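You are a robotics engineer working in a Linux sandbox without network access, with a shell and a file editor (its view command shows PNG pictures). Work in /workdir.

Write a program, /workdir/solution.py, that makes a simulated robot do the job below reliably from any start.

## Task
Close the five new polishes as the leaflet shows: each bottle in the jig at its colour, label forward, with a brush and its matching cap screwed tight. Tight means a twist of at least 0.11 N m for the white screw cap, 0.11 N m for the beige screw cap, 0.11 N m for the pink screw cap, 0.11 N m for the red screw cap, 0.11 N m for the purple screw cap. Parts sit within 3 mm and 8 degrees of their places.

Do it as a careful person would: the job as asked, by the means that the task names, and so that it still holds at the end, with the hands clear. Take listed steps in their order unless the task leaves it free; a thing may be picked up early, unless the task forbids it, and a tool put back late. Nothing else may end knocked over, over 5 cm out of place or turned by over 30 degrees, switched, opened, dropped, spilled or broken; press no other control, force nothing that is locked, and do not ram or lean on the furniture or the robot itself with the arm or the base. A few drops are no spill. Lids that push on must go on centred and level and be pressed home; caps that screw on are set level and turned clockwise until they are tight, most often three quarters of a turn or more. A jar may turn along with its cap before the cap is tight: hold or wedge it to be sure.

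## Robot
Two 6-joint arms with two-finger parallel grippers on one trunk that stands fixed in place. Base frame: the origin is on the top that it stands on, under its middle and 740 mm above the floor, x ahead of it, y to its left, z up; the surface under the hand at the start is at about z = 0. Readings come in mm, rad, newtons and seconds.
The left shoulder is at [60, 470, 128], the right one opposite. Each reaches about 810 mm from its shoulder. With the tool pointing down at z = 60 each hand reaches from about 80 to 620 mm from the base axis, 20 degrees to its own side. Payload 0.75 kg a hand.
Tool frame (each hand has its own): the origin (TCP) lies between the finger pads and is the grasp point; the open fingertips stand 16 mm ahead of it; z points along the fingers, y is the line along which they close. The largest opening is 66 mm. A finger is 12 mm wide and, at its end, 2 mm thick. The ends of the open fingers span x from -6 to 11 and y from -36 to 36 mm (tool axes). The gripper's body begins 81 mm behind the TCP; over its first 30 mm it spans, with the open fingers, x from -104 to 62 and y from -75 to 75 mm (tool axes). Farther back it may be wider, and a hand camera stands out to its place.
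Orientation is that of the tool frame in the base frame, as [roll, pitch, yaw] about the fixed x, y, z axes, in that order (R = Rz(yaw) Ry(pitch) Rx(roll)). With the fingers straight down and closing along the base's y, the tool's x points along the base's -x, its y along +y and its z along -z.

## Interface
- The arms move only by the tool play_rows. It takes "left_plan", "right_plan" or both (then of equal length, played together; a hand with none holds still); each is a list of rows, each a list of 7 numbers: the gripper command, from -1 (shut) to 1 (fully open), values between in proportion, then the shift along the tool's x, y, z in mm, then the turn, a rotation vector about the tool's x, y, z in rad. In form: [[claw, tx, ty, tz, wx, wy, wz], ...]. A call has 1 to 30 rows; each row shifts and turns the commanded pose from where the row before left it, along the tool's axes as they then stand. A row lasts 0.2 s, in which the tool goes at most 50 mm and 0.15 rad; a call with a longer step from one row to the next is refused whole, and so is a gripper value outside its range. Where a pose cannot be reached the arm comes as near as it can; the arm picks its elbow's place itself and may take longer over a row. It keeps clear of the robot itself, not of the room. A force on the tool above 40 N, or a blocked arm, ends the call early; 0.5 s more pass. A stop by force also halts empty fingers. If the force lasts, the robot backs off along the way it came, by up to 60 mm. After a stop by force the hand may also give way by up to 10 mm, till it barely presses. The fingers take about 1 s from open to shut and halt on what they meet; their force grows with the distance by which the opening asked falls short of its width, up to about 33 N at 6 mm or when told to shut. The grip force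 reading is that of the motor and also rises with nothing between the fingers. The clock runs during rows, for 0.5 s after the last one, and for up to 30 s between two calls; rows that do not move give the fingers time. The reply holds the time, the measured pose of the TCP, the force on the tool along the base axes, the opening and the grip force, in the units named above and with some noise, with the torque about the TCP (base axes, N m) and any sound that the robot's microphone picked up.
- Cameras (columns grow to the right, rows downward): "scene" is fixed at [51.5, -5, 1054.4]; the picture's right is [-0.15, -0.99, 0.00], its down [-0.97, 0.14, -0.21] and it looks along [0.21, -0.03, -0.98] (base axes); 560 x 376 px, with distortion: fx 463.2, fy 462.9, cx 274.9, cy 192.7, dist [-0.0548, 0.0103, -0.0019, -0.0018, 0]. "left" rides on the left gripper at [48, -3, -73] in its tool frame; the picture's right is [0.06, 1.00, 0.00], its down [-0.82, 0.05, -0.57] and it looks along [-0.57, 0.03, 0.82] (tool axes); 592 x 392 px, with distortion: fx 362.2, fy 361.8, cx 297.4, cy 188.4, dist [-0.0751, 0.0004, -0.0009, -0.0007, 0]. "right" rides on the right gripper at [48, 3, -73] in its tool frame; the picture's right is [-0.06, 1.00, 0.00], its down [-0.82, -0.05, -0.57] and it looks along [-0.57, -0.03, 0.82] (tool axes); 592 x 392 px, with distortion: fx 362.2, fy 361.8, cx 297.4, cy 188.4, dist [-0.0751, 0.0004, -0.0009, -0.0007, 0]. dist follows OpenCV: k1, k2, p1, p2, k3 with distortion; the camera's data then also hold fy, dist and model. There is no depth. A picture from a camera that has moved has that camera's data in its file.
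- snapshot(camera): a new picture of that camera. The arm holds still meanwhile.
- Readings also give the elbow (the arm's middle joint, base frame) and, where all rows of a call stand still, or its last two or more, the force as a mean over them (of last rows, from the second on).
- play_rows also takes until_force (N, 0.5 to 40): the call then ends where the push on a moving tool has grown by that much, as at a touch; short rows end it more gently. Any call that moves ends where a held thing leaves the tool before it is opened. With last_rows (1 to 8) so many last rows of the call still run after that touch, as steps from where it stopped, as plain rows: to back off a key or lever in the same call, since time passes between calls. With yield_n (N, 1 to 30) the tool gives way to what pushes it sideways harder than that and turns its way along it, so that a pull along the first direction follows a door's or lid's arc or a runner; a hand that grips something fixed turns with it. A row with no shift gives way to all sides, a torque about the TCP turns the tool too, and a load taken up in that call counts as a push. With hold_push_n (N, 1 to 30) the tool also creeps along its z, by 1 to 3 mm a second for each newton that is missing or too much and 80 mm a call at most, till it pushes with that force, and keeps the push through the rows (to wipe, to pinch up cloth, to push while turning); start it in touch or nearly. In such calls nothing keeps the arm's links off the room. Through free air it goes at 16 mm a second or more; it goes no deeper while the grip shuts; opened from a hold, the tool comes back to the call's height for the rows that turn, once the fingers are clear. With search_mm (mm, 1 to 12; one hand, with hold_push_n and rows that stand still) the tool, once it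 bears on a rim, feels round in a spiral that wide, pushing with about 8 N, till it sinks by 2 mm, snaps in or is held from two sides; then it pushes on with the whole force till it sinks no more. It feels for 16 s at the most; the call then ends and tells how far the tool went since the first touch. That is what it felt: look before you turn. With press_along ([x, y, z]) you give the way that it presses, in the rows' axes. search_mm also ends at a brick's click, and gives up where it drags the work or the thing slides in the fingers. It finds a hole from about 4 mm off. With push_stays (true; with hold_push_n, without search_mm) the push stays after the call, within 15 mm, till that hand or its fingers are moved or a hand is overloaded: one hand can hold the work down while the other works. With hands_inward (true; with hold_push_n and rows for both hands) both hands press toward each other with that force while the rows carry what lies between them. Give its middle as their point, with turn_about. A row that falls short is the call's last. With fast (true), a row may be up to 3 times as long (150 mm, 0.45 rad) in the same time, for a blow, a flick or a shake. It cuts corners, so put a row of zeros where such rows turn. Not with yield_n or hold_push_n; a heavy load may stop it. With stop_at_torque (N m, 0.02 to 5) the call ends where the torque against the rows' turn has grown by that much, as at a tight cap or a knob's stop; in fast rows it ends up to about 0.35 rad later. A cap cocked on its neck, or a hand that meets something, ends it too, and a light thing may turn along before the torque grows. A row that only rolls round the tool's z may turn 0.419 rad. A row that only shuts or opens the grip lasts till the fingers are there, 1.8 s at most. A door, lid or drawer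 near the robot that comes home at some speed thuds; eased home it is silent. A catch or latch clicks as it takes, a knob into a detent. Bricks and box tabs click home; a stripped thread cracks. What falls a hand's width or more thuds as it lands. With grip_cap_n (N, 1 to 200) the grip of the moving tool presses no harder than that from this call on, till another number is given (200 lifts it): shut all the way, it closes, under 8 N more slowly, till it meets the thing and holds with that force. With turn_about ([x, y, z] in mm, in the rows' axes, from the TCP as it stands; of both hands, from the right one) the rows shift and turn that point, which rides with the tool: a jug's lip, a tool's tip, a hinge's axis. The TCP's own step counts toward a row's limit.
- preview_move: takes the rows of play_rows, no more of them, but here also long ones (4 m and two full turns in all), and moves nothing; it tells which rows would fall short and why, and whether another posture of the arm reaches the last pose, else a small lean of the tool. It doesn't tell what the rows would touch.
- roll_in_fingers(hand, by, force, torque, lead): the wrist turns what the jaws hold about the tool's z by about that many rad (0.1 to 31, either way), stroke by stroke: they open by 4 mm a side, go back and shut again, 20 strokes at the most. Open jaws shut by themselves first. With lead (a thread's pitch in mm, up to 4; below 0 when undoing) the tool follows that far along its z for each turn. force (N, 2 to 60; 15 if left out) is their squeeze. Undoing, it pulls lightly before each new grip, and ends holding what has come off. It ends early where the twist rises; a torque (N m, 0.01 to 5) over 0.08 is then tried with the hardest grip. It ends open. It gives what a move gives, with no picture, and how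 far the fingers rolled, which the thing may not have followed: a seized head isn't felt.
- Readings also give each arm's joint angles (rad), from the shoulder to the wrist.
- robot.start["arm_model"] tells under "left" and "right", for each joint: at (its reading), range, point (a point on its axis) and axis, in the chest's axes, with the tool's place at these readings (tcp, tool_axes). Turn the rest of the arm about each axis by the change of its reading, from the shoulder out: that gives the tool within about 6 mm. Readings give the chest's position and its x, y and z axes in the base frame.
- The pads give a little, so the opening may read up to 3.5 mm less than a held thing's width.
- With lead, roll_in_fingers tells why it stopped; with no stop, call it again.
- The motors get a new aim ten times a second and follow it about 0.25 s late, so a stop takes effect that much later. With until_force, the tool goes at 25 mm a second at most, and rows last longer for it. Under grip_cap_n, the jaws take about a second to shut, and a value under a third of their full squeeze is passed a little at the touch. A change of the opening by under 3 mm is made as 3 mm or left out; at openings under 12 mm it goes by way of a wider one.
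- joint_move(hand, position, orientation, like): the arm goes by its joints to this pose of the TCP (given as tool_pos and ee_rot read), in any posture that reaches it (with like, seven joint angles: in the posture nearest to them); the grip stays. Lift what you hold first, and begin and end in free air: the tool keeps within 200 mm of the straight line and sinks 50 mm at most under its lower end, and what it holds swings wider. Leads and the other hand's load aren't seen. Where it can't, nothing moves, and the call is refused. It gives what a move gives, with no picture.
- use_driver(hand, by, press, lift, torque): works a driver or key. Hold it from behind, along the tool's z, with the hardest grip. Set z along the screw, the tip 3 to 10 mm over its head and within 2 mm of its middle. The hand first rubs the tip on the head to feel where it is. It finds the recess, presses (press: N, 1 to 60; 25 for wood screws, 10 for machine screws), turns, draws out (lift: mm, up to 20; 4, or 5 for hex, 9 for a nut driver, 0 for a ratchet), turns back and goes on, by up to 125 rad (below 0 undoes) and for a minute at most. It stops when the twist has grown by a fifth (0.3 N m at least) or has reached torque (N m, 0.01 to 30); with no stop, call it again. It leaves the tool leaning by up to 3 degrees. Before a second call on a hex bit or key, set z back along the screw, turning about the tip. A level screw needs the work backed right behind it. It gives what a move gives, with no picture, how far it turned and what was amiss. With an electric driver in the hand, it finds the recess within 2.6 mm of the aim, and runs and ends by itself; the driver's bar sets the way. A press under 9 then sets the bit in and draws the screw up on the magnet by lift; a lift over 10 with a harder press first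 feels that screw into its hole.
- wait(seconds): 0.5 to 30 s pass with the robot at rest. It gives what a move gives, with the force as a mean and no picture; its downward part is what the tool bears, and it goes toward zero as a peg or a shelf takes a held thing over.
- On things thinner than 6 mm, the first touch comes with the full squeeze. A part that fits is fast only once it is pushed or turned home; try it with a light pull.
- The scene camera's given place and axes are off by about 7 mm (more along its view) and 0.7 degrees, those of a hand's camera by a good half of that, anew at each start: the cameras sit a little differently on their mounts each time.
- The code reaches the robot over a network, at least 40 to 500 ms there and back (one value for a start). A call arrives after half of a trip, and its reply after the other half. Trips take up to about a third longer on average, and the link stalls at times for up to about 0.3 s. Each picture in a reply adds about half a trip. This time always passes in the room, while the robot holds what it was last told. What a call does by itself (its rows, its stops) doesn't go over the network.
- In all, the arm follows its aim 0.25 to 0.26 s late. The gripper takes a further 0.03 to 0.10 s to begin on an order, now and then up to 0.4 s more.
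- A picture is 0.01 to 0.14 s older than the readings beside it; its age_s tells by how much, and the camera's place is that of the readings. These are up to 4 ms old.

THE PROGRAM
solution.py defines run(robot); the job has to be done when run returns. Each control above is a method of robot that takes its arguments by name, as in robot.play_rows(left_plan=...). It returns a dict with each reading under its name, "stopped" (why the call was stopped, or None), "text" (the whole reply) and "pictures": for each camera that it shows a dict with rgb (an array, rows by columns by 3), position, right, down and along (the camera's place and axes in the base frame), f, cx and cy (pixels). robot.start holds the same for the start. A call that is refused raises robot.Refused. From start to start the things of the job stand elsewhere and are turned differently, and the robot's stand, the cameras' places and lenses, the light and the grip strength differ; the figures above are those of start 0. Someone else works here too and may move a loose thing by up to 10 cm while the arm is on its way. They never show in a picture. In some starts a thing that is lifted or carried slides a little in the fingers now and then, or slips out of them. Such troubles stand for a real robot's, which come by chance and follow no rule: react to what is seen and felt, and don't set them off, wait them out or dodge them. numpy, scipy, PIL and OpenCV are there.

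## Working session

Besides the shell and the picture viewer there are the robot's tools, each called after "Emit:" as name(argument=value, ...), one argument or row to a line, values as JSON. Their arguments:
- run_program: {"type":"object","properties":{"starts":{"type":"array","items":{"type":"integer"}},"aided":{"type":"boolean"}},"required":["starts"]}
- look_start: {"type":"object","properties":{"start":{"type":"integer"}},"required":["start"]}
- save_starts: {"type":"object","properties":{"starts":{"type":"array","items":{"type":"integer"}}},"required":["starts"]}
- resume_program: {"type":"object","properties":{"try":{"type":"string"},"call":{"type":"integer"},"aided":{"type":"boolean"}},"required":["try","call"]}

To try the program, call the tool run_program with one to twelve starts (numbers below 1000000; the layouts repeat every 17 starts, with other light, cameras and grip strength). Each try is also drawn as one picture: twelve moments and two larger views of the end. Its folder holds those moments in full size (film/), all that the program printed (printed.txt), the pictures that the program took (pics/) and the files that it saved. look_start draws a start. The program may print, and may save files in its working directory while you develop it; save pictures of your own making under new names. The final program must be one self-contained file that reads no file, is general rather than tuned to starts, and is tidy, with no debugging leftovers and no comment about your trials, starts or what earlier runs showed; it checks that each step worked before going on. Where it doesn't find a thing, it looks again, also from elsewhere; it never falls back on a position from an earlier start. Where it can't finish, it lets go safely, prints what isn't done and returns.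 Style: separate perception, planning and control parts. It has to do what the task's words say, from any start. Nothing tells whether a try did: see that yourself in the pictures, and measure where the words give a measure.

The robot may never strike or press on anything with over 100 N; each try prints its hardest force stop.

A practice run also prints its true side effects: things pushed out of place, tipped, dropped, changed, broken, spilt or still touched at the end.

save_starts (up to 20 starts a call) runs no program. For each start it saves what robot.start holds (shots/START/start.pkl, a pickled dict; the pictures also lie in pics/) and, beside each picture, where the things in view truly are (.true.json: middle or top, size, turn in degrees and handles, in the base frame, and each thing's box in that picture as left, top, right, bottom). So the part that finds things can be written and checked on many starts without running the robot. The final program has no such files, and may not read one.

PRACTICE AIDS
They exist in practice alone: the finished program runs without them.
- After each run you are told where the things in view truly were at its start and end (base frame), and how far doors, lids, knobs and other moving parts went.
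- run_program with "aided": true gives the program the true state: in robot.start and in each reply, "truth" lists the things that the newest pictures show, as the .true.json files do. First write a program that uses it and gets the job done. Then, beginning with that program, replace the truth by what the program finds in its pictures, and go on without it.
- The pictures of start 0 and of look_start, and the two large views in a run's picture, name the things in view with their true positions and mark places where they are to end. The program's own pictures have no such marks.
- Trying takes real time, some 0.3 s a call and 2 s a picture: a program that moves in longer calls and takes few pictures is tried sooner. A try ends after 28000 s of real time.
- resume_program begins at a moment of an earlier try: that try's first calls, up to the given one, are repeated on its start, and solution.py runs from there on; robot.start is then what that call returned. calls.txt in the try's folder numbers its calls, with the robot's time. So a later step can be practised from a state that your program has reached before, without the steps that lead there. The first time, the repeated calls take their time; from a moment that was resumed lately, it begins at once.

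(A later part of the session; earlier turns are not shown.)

```bash
cd /workdir/dev/src; cat h_watch.py
```

```text
# ======================================================================================================================
# Control: moving about and looking
# ======================================================================================================================

OVER_ALL = box(shift(), (1200, 1400, 124))      # the space that loose parts may fill


class Robot:
    """Both arms, of which one works while the other waits at its side."""

    def __init__(self, robot, scene):
        self.scene = scene
        self.arms = [Arm(robot, hand) for hand in HANDS]
        self.waiting = set()

    def arm_of(self, model):
        return next(arm for arm in self.arms if arm.model is model)

    def nearest_first(self, point):
        return sorted(self.arms, key=lambda arm: np.linalg.norm(point[:2] - SHOULDER[arm.hand][:2]))

    def go(self, arm, goal, load=np.zeros((0, 4))):
        """Move a hand through free air, with the spheres of what it holds."""
        body = np.vstack([hand_spheres(max(arm.opening, arm.width)), load])
        path = route(arm.model, arm.pose, goal, body, self.scene.obstacles())
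        if path is None:
            say('   no route',arm.hand,arm.pose[:3,3],goal[:3,3])
            raise Setback(f"the {arm.hand} arm finds no free way")
        self.waiting.discard(arm)
        arm.follow(path, rest=3)

    def go_to_any(self, arm, tools):
        """Move a hand to the first of these poses that it gets to; False if there is none."""
        for tool in tools:
            with contextlib.suppress(Setback):
                self.go(arm, tool)
                return True
        return False

    def park(self, arm):
        if arm not in self.waiting:
            places = shift([250, 250, 300, 200], 0.93 * SHOULDER[arm.hand][Y], [220, 260, 240, 200]) @ attitude(0, 0)
            if not self.go_to_any(arm, places):
                raise Setback(f"the {arm.hand} arm does not get to its side")
            self.waiting.add(arm)

    def make_way(self, arm):
        for other in self.arms:
            if other is not arm:
                self.park(other)

    def usable(self, arm, tools):
        """Which of these poses an open hand may take to look from."""
        obstacles = self.scene.obstacles() + [OVER_ALL]
        return ((joint_room(arm.model.joints(tools)) > 0.12)
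                & (clearance(arm.model, tools, hand_spheres(66), obstacles) > 12))

    def look_from(self, arm, tools):
        """A picture from the first of these poses that the arm can get to, or None."""
        tools = tools[self.usable(arm, tools)][:3]
        if len(tools):
            self.make_way(arm)
            if self.go_to_any(arm, tools):
                arm.jaws(66)
                return arm.snap()
        return None

    def overview(self, point, arm=None, far=300):
        """A picture of the table around a point, or None."""
        for arm in [arm] if arm else self.nearest_first(point):
            outward = bearing(point - SHOULDER[arm.hand])
            view = self.look_from(arm, viewpoints(arm.model, point, outward + np.array([0, 0.6, -0.6, 1.5, -1.5]),
                                                  np.radians([-20, -10, 0, -30, 15]), [far, far - 50]))
            if view:
                return view
        return None


class Watch:
    """Keeps the scene true to the table by looking with the hand cameras."""

    SURVEY = ((330, 390), (330, 240), (330, 80), (220, 0), (110, 80), (110, 240), (220, 160), (200, 390))
    WIDER = ((420, 0), (420, 160), (450, 320), (400, 480), (20, 160), (20, 300), (240, 500))
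    # Views of the jig: how far along it, the heading against the way from the shoulder, the lean (degrees), the range.
    CALIBRATION = ((-70, -70, -15, 200), (70, -70, 15, 240), (0, -35, 35, 220), (0, 0, -25, 300), (-70, 0, 0, 190),
                   (70, 10, -10, 190), (0, 35, 25, 260), (70, 70, -15, 200), (-70, 70, 15, 220), (0, 130, 0, 220))

    def __init__(self, robot, scene):
        self.robot, self.scene = robot, scene
        self.sightings = []

    def sweep(self, places):
        """Pictures of these places, mirrored for the right arm."""
        views = [self.robot.overview(np.array([x, np.sign(SHOULDER[arm.hand][Y]) * y, 0.0]), arm)
                 for arm in self.robot.arms for x, y in places]
        return [view for view in views if view]

    def sight_jig(self, view):
        """Improve the calibration by a view, if the jig shows in it."""
        view.update()
        fit = find_jig(view, self.scene.jig)
        if fit:
            self.sightings.append((view, inverse(view.pose) @ fit.pose, fit.information))
            self.scene.jig, misfits = calibrate(self.sightings, fit.pose if self.scene.jig is None else self.scene.jig)
            say('  jig',view.model.hand,round(fit.quality,2),misfits[-1].round(1))

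    def calibrate(self):
        for arm in self.robot.arms:
            side = np.sign(SHOULDER[arm.hand][Y])
            for along, heading, lean, far in self.CALIBRATION:
                target = apply(self.scene.jig, [along, 0, JIG_SIZE[Z]])[0]
                headings = bearing(target - SHOULDER[arm.hand]) + side * np.radians(heading) * np.array([1, 0.6])
                view = self.robot.look_from(arm, viewpoints(arm.model, target, headings,
                                                            np.radians([lean, lean / 2, 0, 15, 30]), [far, far + 40]))
                if view:
                    self.sight_jig(view)
                    yield view
        while True:
            self.scene.jig, misfits = calibrate(self.sightings, self.scene.jig)
            if misfits.max() < 5:
                break
            say('  outlier',misfits.max())
            self.sightings.pop(np.argmax(misfits))
        say('CAL',{a.hand:a.model.errors.tolist() for a in self.robot.arms})
        if any(sum(view.model is arm.model for view, _, _ in self.sightings) < 5 for arm in self.robot.arms):
            raise Setback("the jig was not seen often enough to calibrate the arms")

    def map_scene(self):
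        """Survey the table, calibrate both arms on the jig, and find all things."""
        scene, views = self.scene, []
        for places in (self.SURVEY, self.WIDER):
            views += self.sweep(places)
            for view in views:
                self.sight_jig(view)
            if scene.jig is not None:
                break
        else:
            raise Setback("the jig was not found")
        for view in views:
            view.update()
        scene.leaflet = find_leaflet(views)
        views += list(self.calibrate())
        for view in views:
            view.update()
        scene.leaflet, scene.rack = find_leaflet(views), find_rack(views)
        if scene.leaflet is None or scene.rack is None:
            views += self.sweep(self.WIDER)
            scene.leaflet, scene.rack = find_leaflet(views), find_rack(views)
        if scene.leaflet is None or scene.rack is None:
            raise Setback("the leaflet or the brush rack was not found")
        for brush, hole in zip(scene.brushes, HOLES):
            brush.pose, brush.sunk = scene.rack @ shift(*hole), BRUSHES.sunk
        for pair in zip(scene.bottles, scene.caps):
            self.recognise(views, pair)
        self.sightings.clear()
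        for part in scene.parts:
            if part.pose is None:
                self.search(part)
        scene.no_room = [column(*part.middle[:2], 60, BOARD_TOP) for part in scene.bottles if part.pose is not None]
        scene.mapped = True
        say('MAP jig',scene.jig[:2,3],np.degrees(bearing(scene.jig[:3,X])),'leaflet',scene.leaflet[:2,3],'rack',scene.rack[:2,3])

    def guesses(self, views, part):
        """Where these views may show a loose part: each guess is a part of its own, and comes with its likeness."""
        found, spots = [], list(filter(self.scene.is_open_ground, colour_spots(views, part)))
        for spot in spots[:8] if part.kind is BRUSHES else spots:
            guess = Part(part.kind, part.colour, views=best_views(views, spot, 4))
            if guess.views:
                guess.pose, like = fit_resting(guess.views, guess, spot, self.scene.levels(part.kind, spot))[0]
                if self.scene.has_room(guess, part):
                    found.append((guess, like))
        return found

    def adopt(self, part, guess):
        part.pose, part.sunk, part.pocket, part.views, part.looks = guess.pose, guess.sunk, guess.pocket, guess.views, guess.looks
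        part.last = None
        self.orient(part)

    def recognise(self, views, parts):
        """Find parts of one colour where these views show them beyond doubt."""
        def worth(choice):
            middles = [guess.middle for guess, _ in choice if guess]
            apart = all(np.linalg.norm(a - b) > 18 for a, b in itertools.combinations(middles, 2))
            return apart * sum(like for _, like in choice)

        options = [[(None, 0.0)] + [(guess, like) for guess, like in self.guesses(views, part) if like > part.kind.likeness]
                   for part in parts]
        for part, (guess, like) in zip(parts, max(itertools.product(*options), key=worth)):
            if guess:
                self.adopt(part, guess)
                say('  found',part,part.middle,round(like,2))

    def confirm(self, part, guess):
        """Look at a guess from close by and from two sides; if it holds, it is what is known of the part."""
        while guess.looks < 2:
            view = self.close_view(guess)
            if view is None:
                return False
            guess.views, guess.looks = guess.views + [view], guess.looks + 1
        if guess.nested:
            guess.pose, like = refit(guess.views, guess, guess.pose, slide=2.0, rise=1.0)
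        else:
            guess.pose, like = fit_loose(guess.views, guess, self.scene.levels(part.kind, guess.core))
        say('  CONFIRM',part,guess.middle,np.degrees(np.arccos(0.9999*guess.pose[Z,Z])).round(),guess.nested,round(like,2))
        if like < part.kind.likeness - 0.07 or not self.scene.has_room(guess, part):
            return False
        self.adopt(part, guess)
        return True

    def search(self, part):
        """Look for a missing part around where it was last seen, then all over the table."""
        near, tried, doubtful = [], [], []
        everywhere = [np.array([x, side * y, 0.0]) for x, y in self.SURVEY + self.WIDER for side in (1, -1)]
        if part.last is not None:
            near = [part.last * [1, 1, 0] + [x, y, 0] for x, y in ((0, 0), (-90, 0), (0, 90), (90, 0), (0, -90))]
            everywhere.sort(key=lambda point: np.linalg.norm(point - part.last))
        part.last = None

        def holds(guesses):
            for guess, _ in best_first(guesses):
                if all(np.linalg.norm(guess.middle - middle) > 8 for middle in tried):
                    tried.append(guess.middle)
                    if self.confirm(part, guess):
                        return True
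            return False

        for points in (near, everywhere):
            for view in filter(None, (self.robot.overview(point, far=260) for point in points)):
                self.observe(view)
                guesses = self.guesses([view], part)
                for nest in self.scene.nests(part):
                    if view.shows(apply(nest.pose, nest.outline[:, POINT])).mean() > 0.8:
                        nest.views = [view]
                        guesses.append((nest, refit([view], nest, nest.pose, slide=2.0, rise=1.0)[1]))
                say('  search',part,view.eye,[(g.middle.round(),round(l,2)) for g,l in guesses if l>0.3])
                if holds([found for found in guesses if found[1] > part.kind.plausible]):
                    return
                doubtful += [found for found in guesses if 0.2 < found[1] <= part.kind.plausible]
            if holds(best_first(doubtful)[:3]):
                return
            doubtful = best_first(doubtful)[3:]

    def find_missing(self):
        """Look for the parts that have gone missing since the last time."""
        for part in 2 * self.scene.parts:
            if part.pose is None and part.last is not None:
                self.search(part)

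    def lose(self, part):
        say('  LOST',part,part.middle)
        part.last, part.pose, part.pocket, part.sunk = part.middle, None, None, -1.0
        part.views, part.looks, part.oriented, part.tight = [], 0, False, False

    def blinds(self, part):
        """What may hide a part from a camera."""
        return self.scene.furniture() + self.scene.bodies(part)

    def orient(self, part):
        """Tell from a part's views which way round it is."""
        part.oriented = part.kind is BRUSHES or part.pocket is not None
        if not part.oriented:
            evidence = face_evidence(part, part.views, self.blinds(part))
            part.pose = telling_faces(part)[np.argmax(evidence)][0]
            part.oriented = np.diff(np.sort(evidence)[-2:])[0] > 1.35
            say('  evidence',part,evidence,part.oriented)

    def follow_up(self, part, view):
        """Add a view to what is known of a loose part. False if the part is not where it was thought to be."""
        views = best_views(part.views, part.middle, 3) + [view]
        for afresh in (False,) if part.nested else (False, True) if part.looks >= 2 else (True,):
            if afresh:
                pose, _ = fit_loose(views, part, self.scene.levels(part.kind, part.core))
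            else:
                pose, _ = refit(views, part, part.pose, tilt=0.2 if is_upright(part.pose) else 1.0)
            alone, like = refit([view], part, pose, slide=1.5)
            at=shift(z=part.mid_height) #D
            say('  follow',part,part.looks,afresh,np.degrees(np.arccos(0.99999*pose[Z,Z])).round(),gap(pose@at,part.pose@at)[:3],gap(alone@at,pose@at)*[1,1,1,57,57,57],round(like,2))
            if like > part.kind.plausible and np.linalg.norm(np.diff(apply(np.array([alone, pose]), part.mid_height * UP), axis=0)) < 2.5:
                part.pose, part.views = pose, part.views + [view]
                if afresh or not part.oriented:
                    self.orient(part)
                return True
        return False

    def follow_rack(self, view):
        """Keep up with the rack, which shifts a little as brushes are drawn from it."""
        scene = self.scene
        fit = fit_outline([view], RACK, scene.rack, on_table(3, 1.5), (7, 4, 2, 1.3))
        say('  rack',gap(fit.pose,scene.rack)*[1,1,1,57,57,57],round(fit.quality,2),round(fit.shown,2))
        if fit.quality > 0.5 and fit.shown > 0.3 and np.abs(apply(fit.pose, HOLES) - apply(scene.rack, HOLES)).max() > 1.5:
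            for brush in scene.brushes:
                if brush.nested and brush.pocket is None:
                    brush.pose, brush.views = fit.pose @ inverse(scene.rack) @ brush.pose, []
            scene.rack = fit.pose

    def observe(self, view, target=None):
        """Follow the target and the loose parts around it in a new view. False if one of them has been moved."""
        in_place = True
        for part in self.scene.parts:
            if part.pose is None or part.pocket is not None or part.kind is BRUSHES and part is not target:
                continue
            top = apply(part.pose, [0, 0, 0.6 * part.kind.height])
            plain = (view.shows(apply(part.pose, part.outline[:, POINT])).mean() > 0.9 and view.scale(part.middle) > 1.1
                     and unhidden(view.eye, top + circle(9, 0, 6), self.blinds(part)))
            if part is target or plain:
                if self.follow_up(part, view):
                    part.looks += int(part is target or view.scale(part.middle) > 1.5)
                elif part is target or cover(view, part, part.pose)[1] < 0.2:
                    in_place = False
                    self.lose(part)
        return in_place

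    def close_view(self, part):
        """A picture of a part from where it tells most that is not yet known, or None."""
        blinds, faces, middle = self.blinds(part), [], part.middle
        if not part.oriented and part.kind is not BRUSHES:
            evidence = face_evidence(part, part.views, blinds)
            faces = [face for (_, face), known in zip(telling_faces(part), evidence) if known > -1.4]
        earlier = [unit(view.eye - middle) for view in part.views[len(part.views) - part.looks:]]
        for arm in self.robot.nearest_first(middle):
            tools = viewpoints(arm.model, middle, np.arange(0, 6.28, np.pi / 8), np.radians([-25, -10, 5, 20, 30]), [165, 190, 220])
            tools = tools[self.robot.usable(arm, tools)]
            eyes = (tools @ arm.model.lens)[:, :3, 3]
            worth = [sum(legibility(part, eye, face, blinds) for face in faces)
                     + min([1.0] + [np.linalg.norm(unit(eye - middle) - way) / 0.7 for way in earlier])
                     + 2.0 * unhidden(eye, middle + circle(7, 0, 4), blinds) - np.linalg.norm(eye - middle) / 150 for eye in eyes]
            effort = np.abs(arm.model.joints(tools) - arm.q).max(1)
            view = self.robot.look_from(arm, tools[np.argsort(0.06 * effort - np.array(worth))])
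            if view:
                return view
        return None

    def study(self, part):
        """Look at a loose part until its pose is sure and, if that can be seen, which way round it is."""
        for _ in range(6):
            if part.pose is None:
                self.search(part)
            self.find_missing()
            if part.pose is None:
                raise Setback(f"the {part} was not found")
            if part.pocket is not None or part.oriented and part.looks >= 2:
                return
            view = self.close_view(part)
            if view is None:
                break
            if part.kind is BRUSHES and part.nested:
                self.follow_rack(view)
            self.observe(view, part)
        if part.looks < 2:
            raise Setback(f"the {part} could not be made out")

    def verify(self, part, view):
        """Make sure that a part sits where it was put, by this view or, failing that, by others."""
        part.views, part.looks = [], 0
        while view and part.looks < 3:
            pose, like = refit([view], part, part.pose, slide=1.5, rise=1.0)
            away = np.linalg.norm(apply(pose, part.mid_height * UP)[0] - part.middle)
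            say('  SEAT',part,apply(pose, part.mid_height * UP)[0] - part.middle,round(like,2))
            if like > part.kind.plausible and away < 3.5:
                return
            part.views, part.looks = part.views + [view], part.looks + 1
            view = self.close_view(part)
        self.lose(part)
        raise Setback(f"the {part} is not where it was put")
```

```bash
cd /workdir/dev/src; cat i_hands.py; cat ../devlog.py
```

```text
# ======================================================================================================================
# Control: taking, setting and screwing
# ======================================================================================================================

def receiver(kind, pocket):
    """The outline, in the jig's frame, of what takes a part of this kind at a pocket."""
    def placed(outline, sunk, seat):
        return outline[outline[:, Z] > sunk] + np.r_[POCKETS[pocket, :2], seat, np.zeros(10)]

    if kind is BOTTLES:
        return JIG
    neck = placed(BOTTLE, 30, BOTTLES.seat)
    return neck if kind is BRUSHES else np.vstack([neck, placed(BRUSH, BRUSHES.entry, BRUSHES.seat)])


class Handling:
    """What the hands do with the parts."""

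    PINCH = (PAD, 0, TIP - 5)       # the point of the tool that is steered when it is empty
    SNUG, TIGHT = 0.1, 0.2          # N m: where a cap is turned on with care, and where it is left

    def __init__(self, robot, watch, scene):
        self.robot, self.watch, self.scene = robot, watch, scene
        self.arm, self.part, self.hold = robot.arms[0], None, None   # the working arm, what it holds, and how

    def has_grip(self, kind):
        return -3.8 < self.arm.opening - kind.width < 1.5

    def begin(self, arm, tool, width):
        """Bring an arm over a tool pose, with the other one out of the way, and open its fingers."""
        self.robot.make_way(arm)
        self.arm = arm
        self.robot.go(arm, shift(z=STANDOFF) @ tool)
        arm.jaws(width)

    def carry(self, move):
        """Take a part and set it at its goal; if that keeps failing, put it down on the table."""
        depth = self.grasp(move)
        for attempt in range(3):
            try:
                if not attempt:
                    self.arm.rise(max(depth + 14, 30))
                    self.hold = self.check_hold(self.arm.snap())
                return self.set(move.goal, move.pocket)
            except Setback as setback:
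                print("setback:", setback)
                say('SETBACK in carry',setback)
                self.get_clear()
                if self.part is None:
                    raise Setback(f"the {move.part} did not get to its place") from None
        self.put_down()
        raise Setback(f"the {move.part} had to be put down")

    def grasp(self, move):
        """Close the fingers on a part, following it by sight on the way down; return how deep it sits in a hole."""
        part, kind, arm = move.part, move.part.kind, self.robot.arm_of(move.model)
        arm.model.mishaps.append(part.pose @ move.grip)
        self.begin(arm, part.pose @ move.grip, kind.width + LEEWAY)
        for height in (STANDOFF, 24):
            if height < STANDOFF:
                arm.descend(part.pose @ move.grip, self.PINCH, height, step=12)
            before = part.pose
            if not self.watch.observe(arm.snap(), part) or np.abs(gap(part.pose, before) / [12, 12, 12, 0.4, 0.4, 0.4]).max() > 1:
                raise Setback(f"something was moved near the {part}")
        goal = part.pose @ move.grip
        arm.centre(goal, self.PINCH, 1.5)
        if arm.descend(goal, self.PINCH) > 3:
            part.looks = 0
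            raise Setback(f"the hand does not get down to the {part}")
        arm.centre(goal, self.PINCH, 1.2)
        arm.jaws(0)
        say('  gripped',part,arm.opening,gap(arm.pose,goal)*[1,1,1,57,57,57])
        if not self.has_grip(kind):
            part.looks = 0
            raise Setback(f"the fingers missed the {part}")
        arm.model.mishaps.pop()
        at_pinch, depth = shift(z=kind.pinches[0][0]), max(part.sunk, 0)
        planned, found = inverse(move.grip) @ at_pinch, inverse(arm.pose) @ part.pose @ at_pinch
        self.part, self.hold = part, nudge(planned, gap(found, planned) * [1, 0, 1, 0, 1, 0]) @ inverse(at_pinch)
        self.watch.lose(part)
        return depth

    def check_grip(self):
        if not self.has_grip(self.part.kind):
            raise Setback(f"the {self.part} slipped out of the fingers")

    def check_hold(self, view):
        """Make sure that the part is still in the fingers, and see how it sits there."""
        self.check_grip()
        hold, slid = fit_held(view, self.part, self.hold)
        at=shift(z=self.part.kind.pinches[0][0]) #D
        say('  HOLD',self.part,gap(hold@at,self.hold@at)*[1,1,1,57,57,57],'SLID' if slid else '',self.hold[:3].ravel().round(4).tolist())
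        if slid:
            self.hold = hold
        view.hide(silhouette(view, self.part, view.tool @ hold))
        return hold

    def aim(self, view, goal, pocket):
        """The goal as the picture shows it."""
        if pocket is None:
            return goal
        fit = fit_outline([view], receiver(self.part.kind, pocket), self.scene.jig,
                          trust([1.0, 1.0, 0.4, 0.02, 0.02, 0.02]), (5, 3, 2, 1.3))
        say('  AIM',gap(fit.pose,self.scene.jig)[:3],round(fit.quality,2),round(fit.shown,2))
        return goal if fit.quality < 0.35 else shift(*gap(fit.pose, self.scene.jig)[:2]) @ goal

    def rate_goals(self, goal):
        """The twins of a goal, and the ease of setting the held part at each."""
        goals = twins(self.part.kind, goal)
        return goals, ease(self.arm.model, goals @ inverse(self.hold), self.part.kind, self.scene.obstacles())

    def set(self, goal, pocket):
        """Set the held part at the goal: in its place at a pocket or, with none, on the table."""
        arm, part, kind = self.arm, self.part, self.part.kind
        entry = 0.0 if pocket is None else kind.entry
        goals, worth = self.rate_goals(goal)
        if not np.isfinite(worth.max()):
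            raise Setback(f"the {part} cannot be set the way it is held")
        goal = goals[np.argmax(worth)]
        arm.model.mishaps.append(goal @ inverse(self.hold))
        self.robot.go(arm, shift(z=max(STANDOFF, entry + 14)) @ goal @ inverse(self.hold), held_spheres(kind, self.hold))
        tool, foot = self.line_up(goal, pocket, entry)
        self.insert(tool, foot, entry)
        arm.model.mishaps.pop()
        arm.jaws(kind.width + LEEWAY)
        part.pose, part.pocket, part.last, part.turned, self.part = goal, pocket, None, 0.0, None
        part.oriented, part.sunk = (kind is BRUSHES, -1.0) if pocket is None else (True, kind.sunk)
        arm.rise(STANDOFF)
        if pocket is not None:
            self.watch.verify(part, arm.snap())

    def line_up(self, goal, pocket, entry):
        """By sight, bring the held part just over its goal; return the tool's pose there and the part's foot in it."""
        arm = self.arm
        for height in (entry + 12, entry + 4, entry + 4):
            view = arm.snap()
            hold = self.check_hold(view)
            tool, foot = self.aim(view, goal, pocket) @ inverse(hold), hold[:3, 3]
            offset = arm.offset(tool, foot)
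            say('  over',height,offset)
            if np.hypot(*offset[:2]) < 0.8 and offset[Z] < entry + 6:
                break
            arm.descend(tool, foot, height, step=9 if height > entry + 4 else 5)
            arm.centre(tool, foot, 0.7 if height < entry + 12 else 1.5)
        return tool, foot

    def insert(self, tool, foot, entry):
        """Lower the held part till it is borne at its goal, feeling for the way in where it catches."""
        arm = self.arm
        left = arm.descend(tool, foot, step=5, give=5)
        for _ in range(2):
            if left > 3.5 and entry:
                self.check_grip()
                arm.feel()
                say('  FELT',arm.offset(tool,foot),arm.reply['text'][-150:].replace('\n',' '))
                left = arm.descend(tool, foot, step=5, give=5)
        arm.relax()
        self.check_grip()
        if left > (3.5 if entry else 10):
            raise Setback(f"the {self.part} does not go in")

    def put_down(self):
        """Get rid of the held part gently: on open ground if it can be, else straight below."""
        rests = list(table_rests(self.scene, self.part, 2))
        worth = np.array([self.rate_goals(rest)[1].max() for rest in rests])
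        for i in np.argsort(-worth)[:min(3, np.isfinite(worth).sum())]:
            if self.part is not None:
                try:
                    return self.set(rests[i], None)
                except Setback:
                    self.get_clear()
        if self.part is not None:
            with contextlib.suppress(Setback):
                self.arm.descend(shift(z=-self.arm.pose[Z, 3]) @ self.arm.pose, self.PINCH, give=5)
            self.part.last, self.part = self.arm.pose[:3, 3], None
            self.get_clear()

    def get_clear(self):
        """After a setback, see whether the working hand still holds something, and lift it over all things."""
        arm = self.arm
        for _ in range(2):
            with contextlib.suppress(Setback):
                arm.play([], rest=2)
                if self.part is not None and not self.has_grip(self.part.kind):
                    self.part.last, self.part = arm.pose[:3, 3], None
                if self.part is None and arm.width < 1:
                    arm.jaws(arm.opening + LEEWAY + 2)
                if arm.pose[Z, 3] < 125:
                    arm.rise(125 - arm.pose[Z, 3])
                return

    def screw(self, cap):
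        """Turn a cap that has been set on its bottle, stroke by stroke, until it is tight."""
        def worth(option):
            arm, start, span = option
            return span + 0.3 * (span > 0 and arm is self.arm and arm.model.joints(start)[2] > 0.7)

        seat, width = self.scene.seat(CAPS, cap.pocket), CAPS.width + LEEWAY + 2
        arm, start, span = max(((arm, *screwing_sweep(arm.model, seat, self.scene.obstacles(cap)))
                                for arm in self.robot.nearest_first(cap.middle)), key=worth)
        if span < 0.5:
            raise Setback(f"no hand can turn the {cap}")
        self.begin(arm, start, width)
        self.watch.verify(cap, arm.snap())
        if cap.looks:
            self.begin(arm, start, width)
        snug, axis = False, (0, 0, self.PINCH[Z])
        arm.descend(start, axis, 16, step=10)
        arm.centre(start, axis, 1.0)
        for stroke in range(int(3.2 * 2 * np.pi / span) + 2):
            arm.descend(start, axis, 1.5 + cap.pose[Z, 3] - seat[Z, 3])
            arm.centre(start, axis, 1.2 if stroke else 0.8)
            arm.jaws(0)
            if not self.has_grip(CAPS):
                raise Setback(f"the fingers missed the {cap}")
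            begin = arm.q[5]
            snug = snug or arm.roll(span, 0.12, THREAD_PITCH, stop_at_torque=self.SNUG) is not None
            say('  stroke',arm.hand,round(arm.q[5]-begin,2),arm.pose[:3,3]-start[:3,3],round(arm.twist,2),arm.reply[arm.hand+'_force'],arm.opening,snug)
            if snug:
                cap.tight = self.tighten(begin + span + 0.1)
                snug = arm.q[5] > begin + span
            if cap.tight and cap.turned + arm.q[5] - begin < 2 * np.pi:
                cap.tight = False
                arm.roll(begin - arm.q[5], 0.12, THREAD_PITCH)
                raise Setback(f"the {cap} binds before it is down")
            cap.turned += arm.q[5] - begin
            cap.pose = self.scene.seat(CAPS, cap.pocket, cap.turned)
            arm.jaws(width)
            if cap.tight:
                break
            arm.roll(begin - arm.q[5], 0.4, rest=1)
        say('  SCREWED',cap,cap.tight,round(cap.turned/6.283,2))
        if not cap.tight:
            raise Setback(f"the {cap} does not get tight")
        cap.pose = shift(z=-THREAD_LENGTH) @ seat
        arm.rise(STANDOFF)
        self.watch.verify(cap, arm.snap())

    def tighten(self, limit):
        """Turn on in small steps, up to this angle of the wrist; True once the twist is well over what is asked."""
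        arm, twists, best = self.arm, [0.0] * 3, 0.0
        while arm.q[5] < limit and len(twists) < 21 and best < self.TIGHT:
            arm.roll(0.05, 0.05, THREAD_PITCH, rest=1)
            twists.append(arm.twist)
            best = max(best, np.mean(twists[-3:]))
        say('   creep',np.array(twists[3:]))
        return best >= self.TIGHT * (1.0 if len(twists) < 21 else 0.8)


import pickle as _pk, time as _tm
_N=[0]; _OUT=open('out.txt','w'); _LOGF=open('log.pkl','wb'); _TRUTH={}
np.set_printoptions(precision=2,suppress=True,linewidth=200,legacy='1.25')
def say(*a): print(f'[{_N[0]-1}]',*a,file=_OUT,flush=True)
def _log(n,k,r):
    r=dict(r); r['pictures']={c:{**p,'rgb':cv2.imencode('.png',p['rgb'])[1]} for c,p in r.get('pictures',{}).items()}
    _pk.dump((n,k,r),_LOGF); _LOGF.flush(); _N[0]+=1
    if 'truth' in r: _TRUTH['last']=r['truth']
class _Spy:
    def __init__(s,r): s.r=r; s.start=r.start; s.Refused=r.Refused; _log('start',{},r.start)
    def __getattr__(s,n):
        f=getattr(s.r,n)
        def g(**k):
            r=f(**k); _log(n,k,r)
            if r.get('stopped') or 'sound' in r.get('text',''): say('   !!',str(r.get('stopped'))[:75],[l for l in r['text'].split('\n') if 'sound' in l])
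            return r
        return g
_run=run
def run(robot):
    t=_tm.process_time()
    try: _run(_Spy(robot))
    except Exception:
        import traceback; say(traceback.format_exc()); print('CRASH',traceback.format_exc().strip().split('\n')[-1])
    finally:
        import resource; say('cpu',_tm.process_time()-t,'MB',resource.getrusage(0).ru_maxrss//1024)
```

Emit:
run_program(
  starts=[18,19,21,22,26,27,100005,100006,100007],
  aided=true,
)

```text
start 18: the program ran to its end; ended at 1655 s after 899 calls; force stops 0; side effects: none; picture: runs/023_start18/film.png
truly, at the start (base frame, mm): capping jig middle [300.0, 0.0, 12.0], turned -90.0 degrees; square white bottle middle [273.0, 267.0, 34.0], turned -80.0 degrees; polish brush middle [353.0, -194.0, 38.0], turned -90.0 degrees; square beige bottle middle [355.0, 219.0, 34.0], turned -80.0 degrees; polish brush middle [353.0, -231.0, 38.0], turned -90.0 degrees; square pink bottle middle [262.0, 329.0, 34.0], turned -80.0 degrees; polish brush middle [353.0, -268.0, 38.0], turned -90.0 degrees; square red bottle middle [319.0, 296.0, 34.0], turned 64.0 degrees; polish brush middle [353.0, -305.0, 38.0], turned -90.0 degrees; square purple bottle middle [284.0, 206.0, 34.0], turned -80.0 degrees; polish brush middle [353.0, -342.0, 38.0], turned -90.0 degrees; white screw cap middle [195.0, -306.0, 11.0], turned -176.0 degrees; beige screw cap middle [214.0, -179.0, 16.0], turned 169.0 degrees; pink screw cap middle [187.0, -362.0, 11.0], turned -67.0 degrees; red screw cap middle [276.0, -178.0, 19.0], turned 51.0 degrees; purple screw cap middle [305.0, -232.0, 19.0], turned -74.0 degrees
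truly, at the end (base frame, mm): capping jig middle [300.0, 0.0, 12.0], turned -90.0 degrees; square white bottle middle [306.0, 108.0, 36.0], turned -92.0 degrees; square beige bottle middle [306.0, 54.0, 36.0], turned -92.0 degrees; square pink bottle middle [306.0, 0.0, 36.0], turned -92.0 degrees; polish brush middle [306.0, -108.0, 45.0], turned 85.0 degrees; square red bottle middle [306.0, -54.0, 36.0], turned -92.0 degrees; polish brush middle [306.0, -54.0, 45.0], turned 88.0 degrees; square purple bottle middle [306.0, -108.0, 36.0], turned -92.0 degrees; white screw cap middle [306.0, 108.0, 65.0], turned 59.0 degrees; beige screw cap middle [306.0, 54.0, 65.0], turned -97.0 degrees; pink screw cap middle [306.0, 0.0, 65.0], turned 130.0 degrees; red screw cap middle [306.0, -54.0, 65.0], turned -78.0 degrees; purple screw cap middle [306.0, -108.0, 65.0], turned 159.0 degrees; cap board middle [309.0, -269.0, 27.0], turned -90.0 degrees; bottle board middle [309.0, 274.0, 4.0], turned -80.0 degrees
setback: something was moved near the beige bottle
white polish: closed
beige polish: closed
pink polish: closed
red polish: closed
purple polish: closed

start 19: the program ran to its end; ended at 1390 s after 864 calls; force stops 0; side effects: none; picture: runs/023_start19/film.png
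truly, at the start (base frame, mm): capping jig middle [250.0, 50.0, 12.0], turned -90.0 degrees; square white bottle middle [232.0, 323.0, 34.0], turned -92.0 degrees; polish brush middle [303.0, -144.0, 38.0], turned -90.0 degrees; square beige bottle middle [302.0, 259.0, 34.0], turned -92.0 degrees; polish brush middle [303.0, -181.0, 38.0], turned -90.0 degrees; square pink bottle middle [238.0, 367.0, 34.0], turned 98.0 degrees; polish brush middle [303.0, -218.0, 38.0], turned -90.0 degrees; square red bottle middle [304.0, 321.0, 34.0], turned -92.0 degrees; polish brush middle [303.0, -255.0, 38.0], turned -90.0 degrees; square purple bottle middle [230.0, 262.0, 34.0], turned -92.0 degrees; polish brush middle [303.0, -292.0, 38.0], turned -90.0 degrees; white screw cap middle [195.0, -240.0, 19.0], turned -80.0 degrees; beige screw cap middle [124.0, -99.0, 11.0], turned 166.0 degrees; pink screw cap middle [195.0, -386.0, 11.0], turned -122.0 degrees; red screw cap middle [180.0, -173.0, 19.0], turned -135.0 degrees; purple screw cap middle [272.0, -224.0, 19.0], turned -86.0 degrees
truly, at the end (base frame, mm): capping jig middle [250.0, 50.0, 12.0], turned -90.0 degrees; square white bottle middle [256.0, 158.0, 36.0], turned -92.0 degrees; polish brush middle [257.0, -58.0, 46.0], turned 105.0 degrees; square beige bottle middle [256.0, 104.0, 36.0], turned -92.0 degrees; polish brush middle [256.0, -4.0, 45.0], turned 82.0 degrees; square pink bottle middle [257.0, 50.0, 36.0], turned -90.0 degrees; polish brush middle [256.0, 50.0, 45.0], turned 89.0 degrees; square red bottle middle [256.0, -4.0, 36.0], turned -92.0 degrees; square purple bottle middle [257.0, -58.0, 36.0], turned -90.0 degrees; white screw cap middle [256.0, 158.0, 65.0], turned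 -81.0 degrees; beige screw cap middle [256.0, 104.0, 65.0], turned -81.0 degrees; pink screw cap middle [257.0, 50.0, 65.0], turned -59.0 degrees; red screw cap middle [256.0, -4.0, 65.0], turned 131.0 degrees; purple screw cap middle [274.0, -226.0, 19.0], turned 0.0 degrees; bottle board middle [268.0, 322.0, 4.0], turned -92.0 degrees; cap board middle [259.0, -219.0, 27.0], turned -90.0 degrees
setback: the left arm was stopped: stopped in row 5 (left hand): the held thing left the tool; the commanded pose is now the measured one
setback: the pink bottle did not get to its place
setback: something was moved near the white cap
setback: no hand can bring the purple cap to its place
setback: no hand can bring the purple cap to its place
setback: no hand can bring the purple cap to its place
setback: no hand can bring the purple cap to its place
setback: no hand can bring the purple cap to its place
setback: no hand can bring the purple cap to its place
setback: no hand can bring the purple cap to its place
setback: no hand can bring the purple cap to its place
white polish: closed
beige polish: closed
pink polish: closed
red polish: closed
purple polish: not done, its cap is not screwed tight

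start 21: the program ran to its end; ended at 1500 s after 858 calls; force stops 0; side effects: none; picture: runs/023_start21/film.png
truly, at the start (base frame, mm): capping jig middle [217.0, 18.0, 12.0], turned 9.0 degrees; square white bottle middle [227.0, 304.0, 34.0], turned 82.0 degrees; polish brush middle [303.0, -144.0, 38.0], turned -90.0 degrees; square beige bottle middle [306.0, 281.0, 34.0], turned -60.0 degrees; polish brush middle [303.0, -181.0, 38.0], turned -90.0 degrees; square pink bottle middle [268.0, 367.0, 34.0], turned -83.0 degrees; polish brush middle [303.0, -218.0, 38.0], turned -90.0 degrees; square red bottle middle [289.0, 326.0, 34.0], turned -86.0 degrees; polish brush middle [303.0, -255.0, 38.0], turned -90.0 degrees; square purple bottle middle [222.0, 258.0, 34.0], turned -86.0 degrees; polish brush middle [303.0, -292.0, 38.0], turned -90.0 degrees; white screw cap middle [37.0, -104.0, 11.0], turned 177.0 degrees; beige screw cap middle [216.0, -133.0, 19.0], turned -53.0 degrees; pink screw cap middle [180.0, -305.0, 19.0], turned 49.0 degrees; red screw cap middle [73.0, -130.0, 11.0], turned 176.0 degrees; purple screw cap middle [240.0, -218.0, 24.0], turned -90.0 degrees
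truly, at the end (base frame, mm): capping jig middle [217.0, 18.0, 12.0], turned 9.0 degrees; square white bottle middle [109.0, 7.0, 36.0], turned 7.0 degrees; square beige bottle middle [163.0, 15.0, 36.0], turned 7.0 degrees; square pink bottle middle [216.0, 24.0, 36.0], turned 7.0 degrees; square red bottle middle [269.0, 33.0, 36.0], turned 7.0 degrees; square purple bottle middle [323.0, 41.0, 36.0], turned 7.0 degrees; white screw cap middle [109.0, 7.0, 65.0], turned -104.0 degrees; beige screw cap middle [163.0, 15.0, 65.0], turned -176.0 degrees; pink screw cap middle [216.0, 24.0, 65.0], turned -170.0 degrees; red screw cap middle [269.0, 33.0, 65.0], turned 47.0 degrees; purple screw cap middle [323.0, 41.0, 65.0], turned -13.0 degrees; bottle board middle [253.0, 323.0, 4.0], turned -86.0 degrees; cap board middle [258.0, -220.0, 27.0], turned -91.0 degrees
white polish: closed
beige polish: closed
pink polish: closed
red polish: closed
purple polish: closed

start 22: the program ran to its end; ended at 1717 s after 828 calls; force stops 0; side effects: none; picture: runs/023_start22/film.png
truly, at the start (base frame, mm): capping jig middle [300.0, 100.0, 12.0], turned -90.0 degrees; square white bottle middle [272.0, 367.0, 34.0], turned -127.0 degrees; polish brush middle [353.0, -94.0, 38.0], turned -90.0 degrees; square beige bottle middle [358.0, 322.0, 34.0], turned 8.0 degrees; polish brush middle [353.0, -131.0, 38.0], turned -90.0 degrees; square pink bottle middle [305.0, 431.0, 34.0], turned 148.0 degrees; polish brush middle [353.0, -168.0, 38.0], turned -90.0 degrees; square red bottle middle [357.0, 372.0, 34.0], turned -93.0 degrees; polish brush middle [353.0, -205.0, 38.0], turned -90.0 degrees; square purple bottle middle [282.0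, 314.0, 34.0], turned -93.0 degrees; polish brush middle [353.0, -242.0, 38.0], turned -90.0 degrees; white screw cap middle [178.0, -321.0, 11.0], turned 63.0 degrees; beige screw cap middle [277.0, -99.0, 19.0], turned -46.0 degrees; pink screw cap middle [266.0, -250.0, 19.0], turned -149.0 degrees; red screw cap middle [87.0, -27.0, 11.0], turned -109.0 degrees; purple screw cap middle [266.0, -172.0, 19.0], turned 49.0 degrees
truly, at the end (base frame, mm): capping jig middle [300.0, 100.0, 12.0], turned -90.0 degrees; square white bottle middle [306.0, 208.0, 36.0], turned -92.0 degrees; square beige bottle middle [306.0, 154.0, 36.0], turned -92.0 degrees; square pink bottle middle [306.0, 100.0, 36.0], turned -92.0 degrees; polish brush middle [306.0, -8.0, 45.0], turned 83.0 degrees; square red bottle middle [306.0, 46.0, 36.0], turned -92.0 degrees; square purple bottle middle [306.0, -8.0, 36.0], turned -92.0 degrees; white screw cap middle [306.0, 208.0, 65.0], turned -148.0 degrees; beige screw cap middle [306.0, 154.0, 65.0], turned -171.0 degrees; pink screw cap middle [306.0, 100.0, 65.0], turned 174.0 degrees; red screw cap middle [306.0, 46.0, 65.0], turned -169.0 degrees; purple screw cap middle [306.0, -8.0, 65.0], turned 137.0 degrees; bottle board middle [322.0, 374.0, 4.0], turned -93.0 degrees; cap board middle [309.0, -168.0, 27.0], turned -90.0 degrees; swatch display leaflet middle [409.0, -790.0, 153.0], turned -90.0 degrees
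setback: something was moved near the red bottle
white polish: closed
beige polish: closed
pink polish: closed
red polish: closed
purple polish: closed

start 26: the program ran to its end; ended at 1654 s after 813 calls; force stops 0; side effects: none; picture: runs/023_start26/film.png
truly, at the start (base frame, mm): capping jig middle [324.0, -8.0, 12.0], turned 116.0 degrees; square white bottle middle [274.0, 268.0, 34.0], turned -90.0 degrees; polish brush middle [353.0, -194.0, 38.0], turned -90.0 degrees; square beige bottle middle [346.0, 206.0, 34.0], turned -90.0 degrees; polish brush middle [353.0, -231.0, 38.0], turned -90.0 degrees; square pink bottle middle [274.0, 330.0, 34.0], turned -90.0 degrees; polish brush middle [353.0, -268.0, 38.0], turned -90.0 degrees; square red bottle middle [343.0, 286.0, 34.0], turned -141.0 degrees; polish brush middle [353.0, -305.0, 38.0], turned -90.0 degrees; square purple bottle middle [274.0, 206.0, 34.0], turned -90.0 degrees; polish brush middle [353.0, -342.0, 38.0], turned -90.0 degrees; white screw cap middle [180.0, -401.0, 11.0], turned -141.0 degrees; beige screw cap middle [130.0, -178.0, 11.0], turned -83.0 degrees; pink screw cap middle [314.0, -423.0, 11.0], turned 93.0 degrees; red screw cap middle [211.0, -246.0, 15.0], turned 148.0 degrees; purple screw cap middle [267.0, -287.0, 19.0], turned 15.0 degrees
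truly, at the end (base frame, mm): capping jig middle [324.0, -8.0, 12.0], turned 115.0 degrees; square white bottle middle [366.0, -108.0, 36.0], turned 115.0 degrees; square beige bottle middle [342.0, -59.0, 36.0], turned 114.0 degrees; square pink bottle middle [319.0, -11.0, 36.0], turned 114.0 degrees; square red bottle middle [296.0, 37.0, 36.0], turned 115.0 degrees; square purple bottle middle [273.0, 86.0, 36.0], turned 113.0 degrees; white screw cap middle [180.0, -401.0, 11.0], turned -141.0 degrees; beige screw cap middle [342.0, -59.0, 65.0], turned 105.0 degrees; pink screw cap middle [319.0, -11.0, 65.0], turned -5.0 degrees; red screw cap middle [296.0, 37.0, 65.0], turned -178.0 degrees; purple screw cap middle [273.0, 86.0, 65.0], turned 125.0 degrees; cap board middle [309.0, -269.0, 27.0], turned -90.0 degrees; bottle board middle [310.0, 268.0, 4.0], turned -90.0 degrees
setback: the right arm was stopped: out of reach
setback: the right arm was stopped: out of reach
setback: the right arm was stopped: out of reach
setback: the right arm was stopped: out of reach
setback: the right arm was stopped: out of reach
setback: the right arm was stopped: out of reach
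setback: the right arm was stopped: out of reach
setback: the right arm was stopped: out of reach
white polish: not done, its cap is not screwed tight
beige polish: closed
pink polish: closed
red polish: closed
purple polish: closed

start 27: the program ran to its end; ended at 1559 s after 897 calls; force stops 0; side effects: none; picture: runs/023_start27/film.png
truly, at the start (base frame, mm): capping jig middle [250.0, 50.0, 12.0], turned -90.0 degrees; square white bottle middle [240.0, 303.0, 34.0], turned -145.0 degrees; polish brush middle [306.0, -152.0, 38.0], turned -88.0 degrees; square beige bottle middle [289.0, 258.0, 34.0], turned -89.0 degrees; polish brush middle [307.0, -189.0, 38.0], turned -88.0 degrees; square pink bottle middle [215.0, 380.0, 34.0], turned -89.0 degrees; polish brush middle [308.0, -226.0, 38.0], turned -88.0 degrees; square red bottle middle [266.0, 361.0, 34.0], turned -72.0 degrees; polish brush middle [309.0, -263.0, 38.0], turned -88.0 degrees; square purple bottle middle [217.0, 256.0, 34.0], turned -89.0 degrees; polish brush middle [310.0, -300.0, 38.0], turned -88.0 degrees; white screw cap middle [213.0, -326.0, 19.0], turned -152.0 degrees; beige screw cap middle [242.0, -152.0, 24.0], turned -88.0 degrees; pink screw cap middle [157.0, -246.0, 11.0], turned 142.0 degrees; red screw cap middle [136.0, -77.0, 11.0], turned 99.0 degrees; purple screw cap middle [266.0, -214.0, 19.0], turned 9.0 degrees
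truly, at the end (base frame, mm): capping jig middle [250.0, 50.0, 12.0], turned -90.0 degrees; square white bottle middle [256.0, 158.0, 36.0], turned -92.0 degrees; square beige bottle middle [256.0, 104.0, 36.0], turned -92.0 degrees; square pink bottle middle [256.0, 50.0, 36.0], turned -90.0 degrees; square red bottle middle [256.0, -4.0, 36.0], turned -92.0 degrees; square purple bottle middle [256.0, -58.0, 36.0], turned -92.0 degrees; white screw cap middle [256.0, 158.0, 65.0], turned -125.0 degrees; beige screw cap middle [256.0, 104.0, 65.0], turned -121.0 degrees; pink screw cap middle [256.0, 50.0, 65.0], turned -131.0 degrees; red screw cap middle [256.0, -4.0, 65.0], turned 166.0 degrees; purple screw cap middle [256.0, -58.0, 65.0], turned -89.0 degrees; bottle board middle [252.0, 319.0, 4.0], turned -89.0 degrees; cap board middle [263.0, -229.0, 27.0], turned -89.0 degrees; swatch display leaflet middle [359.0, -840.0, 153.0], turned -90.0 degrees
white polish: closed
beige polish: closed
pink polish: closed
red polish: closed
purple polish: closed

start 100005: the program ran to its end; ended at 1334 s after 776 calls; force stops 0; side effects: none; picture: runs/023_start100005/film.png
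truly, at the start (base frame, mm): capping jig middle [300.0, -50.0, 12.0], turned -90.0 degrees; square white bottle middle [274.0, 218.0, 34.0], turned -90.0 degrees; square beige bottle middle [323.0, 156.0, 34.0], turned -120.0 degrees; square pink bottle middle [274.0, 280.0, 34.0], turned -90.0 degrees; square red bottle middle [326.0, 235.0, 34.0], turned 139.0 degrees; square purple bottle middle [274.0, 156.0, 34.0], turned -90.0 degrees; white screw cap middle [285.0, -385.0, 19.0], turned 152.0 degrees; beige screw cap middle [161.0, -175.0, 11.0], turned 133.0 degrees; pink screw cap middle [163.0, -388.0, 11.0], turned 1.0 degrees; red screw cap middle [264.0, -247.0, 19.0], turned -20.0 degrees; purple screw cap middle [306.0, -301.0, 19.0], turned -27.0 degrees; cap board middle [311.0, -313.0, 27.0], turned -89.0 degrees; bottle board middle [310.0, 218.0, 4.0], turned -90.0 degrees; polish batch leaflet middle [564.0, -62.0, 133.0], turned -93.0 degrees
truly, at the end (base frame, mm): capping jig middle [300.0, -50.0, 12.0], turned -90.0 degrees; square white bottle middle [306.0, 58.0, 36.0], turned -91.0 degrees; polish brush middle [351.0, -240.0, 38.0], turned -90.0 degrees; square beige bottle middle [306.0, 4.0, 36.0], turned -92.0 degrees; square pink bottle middle [307.0, -49.0, 36.0], turned -90.0 degrees; polish brush middle [307.0, -50.0, 46.0], turned 90.0 degrees; square red bottle middle [451.0, 39.0, 14.0], turned 67.0 degrees; square purple bottle middle [306.0, -158.0, 36.0], turned -92.0 degrees; polish brush middle [306.0, 4.0, 45.0], turned 96.0 degrees; white screw cap middle [306.0, 58.0, 65.0], turned 146.0 degrees; beige screw cap middle [306.0, 4.0, 65.0], turned 116.0 degrees; pink screw cap middle [163.0, -388.0, 11.0],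 turned 1.0 degrees; red screw cap middle [262.0, -244.0, 19.0], turned 99.0 degrees; purple screw cap middle [306.0, -158.0, 65.0], turned 179.0 degrees; cap board middle [309.0, -314.0, 27.0], turned -90.0 degrees; bottle board middle [310.0, 218.0, 4.0], turned -90.0 degrees
setback: test drop
setback: the red bottle did not get to its place
setback: no hand can bring the red bottle to its place
setback: no hand can bring the red bottle to its place
setback: no hand can bring the red bottle to its place
setback: test drop
setback: the white bottle did not get to its place
setback: no hand can bring the red bottle to its place
setback: no hand can bring the red bottle to its place
setback: no hand can bring the red bottle to its place
setback: no hand can bring the red bottle to its place
setback: no hand can bring the pink cap to its place
setback: no hand can bring the pink cap to its place
setback: no hand can bring the pink cap to its place
setback: no hand can bring the pink cap to its place
setback: test drop
setback: the purple cap did not get to its place
setback: no hand can bring the pink cap to its place
setback: no hand can bring the pink cap to its place
setback: no hand can bring the pink cap to its place
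setback: no hand can bring the pink cap to its place
white polish: closed
beige polish: closed
pink polish: not done, its cap is not screwed tight
red polish: not done, its bottle is not in the jig
purple polish: closed

start 100006: the program ran to its end; ended at 2110 s after 1317 calls; force stops 0; side effects: none; picture: runs/023_start100006/film.png
truly, at the start (base frame, mm): capping jig middle [277.0, 39.0, 12.0], turned 19.0 degrees; square white bottle middle [284.0, 304.0, 34.0], turned 82.0 degrees; polish brush middle [353.0, -144.0, 38.0], turned -90.0 degrees; square beige bottle middle [347.0, 265.0, 34.0], turned -84.0 degrees; polish brush middle [353.0, -181.0, 38.0], turned -90.0 degrees; square pink bottle middle [287.0, 381.0, 34.0], turned -114.0 degrees; polish brush middle [353.0, -218.0, 38.0], turned -90.0 degrees; square red bottle middle [340.0, 327.0, 34.0], turned -84.0 degrees; polish brush middle [353.0, -255.0, 38.0], turned -90.0 degrees; square purple bottle middle [275.0, 257.0, 34.0], turned -84.0 degrees; polish brush middle [353.0, -292.0, 38.0], turned -90.0 degrees; white screw cap middle [236.0, -239.0, 19.0], turned -134.0 degrees; beige screw cap middle [196.0, -67.0, 11.0], turned 139.0 degrees; pink screw cap middle [150.0, -324.0, 11.0], turned -8.0 degrees; red screw cap middle [193.0, -152.0, 11.0], turned 168.0 degrees; purple screw cap middle [319.0, -213.0, 19.0], turned 49.0 degrees
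truly, at the end (base frame, mm): capping jig middle [277.0, 39.0, 12.0], turned 19.0 degrees; square white bottle middle [173.0, 10.0, 36.0], turned 18.0 degrees; square beige bottle middle [224.0, 27.0, 36.0], turned 17.0 degrees; square pink bottle middle [274.0, 45.0, 36.0], turned 19.0 degrees; square red bottle middle [326.0, 62.0, 36.0], turned 19.0 degrees; square purple bottle middle [377.0, 80.0, 36.0], turned 17.0 degrees; white screw cap middle [173.0, 10.0, 65.0], turned -178.0 degrees; beige screw cap middle [224.0, 27.0, 65.0], turned -143.0 degrees; pink screw cap middle [274.0, 45.0, 65.0], turned 169.0 degrees; red screw cap middle [326.0, 62.0, 65.0], turned -62.0 degrees; purple screw cap middle [377.0, 80.0, 65.0], turned -132.0 degrees; bottle board middle [304.0, 323.0, 4.0], turned -84.0 degrees; cap board middle [309.0, -219.0, 27.0], turned -90.0 degrees; swatch display leaflet middle [409.0, -840.0, 153.0], turned -90.0 degrees
setback: test drop
setback: the red bottle did not get to its place
setback: test drop
setback: the beige bottle did not get to its place
setback: the beige bottle cannot be set the way it is held
setback: the beige bottle cannot be set the way it is held
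setback: the beige bottle cannot be set the way it is held
setback: the beige bottle had to be put down
setback: test drop
setback: the brush did not get to its place
setback: test drop
setback: the brush did not get to its place
setback: test drop
setback: the brush did not get to its place
setback: the brush cannot be set the way it is held
setback: the brush cannot be set the way it is held
setback: the brush cannot be set the way it is held
setback: the brush had to be put down
white polish: closed
beige polish: closed
pink polish: closed
red polish: closed
purple polish: closed

start 100007: the program ran to its end; ended at 1782 s after 970 calls; force stops 0; side effects: none; picture: runs/023_start100007/film.png
truly, at the start (base frame, mm): capping jig middle [275.0, 51.0, 12.0], turned 83.0 degrees; square white bottle middle [247.0, 307.0, 34.0], turned 149.0 degrees; square beige bottle middle [296.0, 256.0, 34.0], turned -90.0 degrees; square pink bottle middle [224.0, 380.0, 34.0], turned -90.0 degrees; square red bottle middle [296.0, 318.0, 34.0], turned -90.0 degrees; square purple bottle middle [224.0, 256.0, 34.0], turned -90.0 degrees; white screw cap middle [186.0, -284.0, 19.0], turned 42.0 degrees; beige screw cap middle [148.0, -220.0, 11.0], turned -118.0 degrees; pink screw cap middle [133.0, -339.0, 11.0], turned 55.0 degrees; red screw cap middle [221.0, -137.0, 19.0], turned -7.0 degrees; purple screw cap middle [240.0, -218.0, 24.0], turned -90.0 degrees; cap board middle [260.0, -218.0, 27.0], turned -90.0 degrees; polish batch leaflet middle [527.0, 99.0, 133.0], turned -100.0 degrees; bottle board middle [260.0, 318.0, 4.0], turned -90.0 degrees
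truly, at the end (base frame, mm): capping jig middle [275.0, 51.0, 12.0], turned 83.0 degrees; square white bottle middle [256.0, -55.0, 36.0], turned 81.0 degrees; square beige bottle middle [263.0, -2.0, 36.0], turned 81.0 degrees; polish brush middle [291.0, -26.0, 27.0], turned 119.0 degrees; square pink bottle middle [269.0, 52.0, 36.0], turned 81.0 degrees; polish brush middle [257.0, -55.0, 45.0], turned -105.0 degrees; square red bottle middle [275.0, 106.0, 36.0], turned 81.0 degrees; square purple bottle middle [282.0, 159.0, 36.0], turned 81.0 degrees; white screw cap middle [256.0, -55.0, 65.0], turned 136.0 degrees; beige screw cap middle [263.0, -2.0, 65.0], turned 47.0 degrees; pink screw cap middle [269.0, 52.0, 65.0], turned 140.0 degrees; red screw cap middle [275.0, 106.0, 65.0], turned 2.0 degrees; purple screw cap middle [282.0, 159.0, 65.0], turned 35.0 degrees; bottle board middle [260.0, 318.0, 4.0], turned -90.0 degrees; cap board middle [259.0, -219.0, 27.0], turned -90.0 degrees; swatch display leaflet middle [359.0, -840.0, 153.0], turned -90.0 degrees
setback: test drop
setback: the white bottle did not get to its place
setback: test drop
setback: the beige bottle did not get to its place
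setback: test drop
setback: the pink bottle did not get to its place
setback: test drop
setback: the brush did not get to its place
setback: test drop
setback: the brush did not get to its place
white polish: closed
beige polish: closed
pink polish: closed
red polish: closed
purple polish: closed
```

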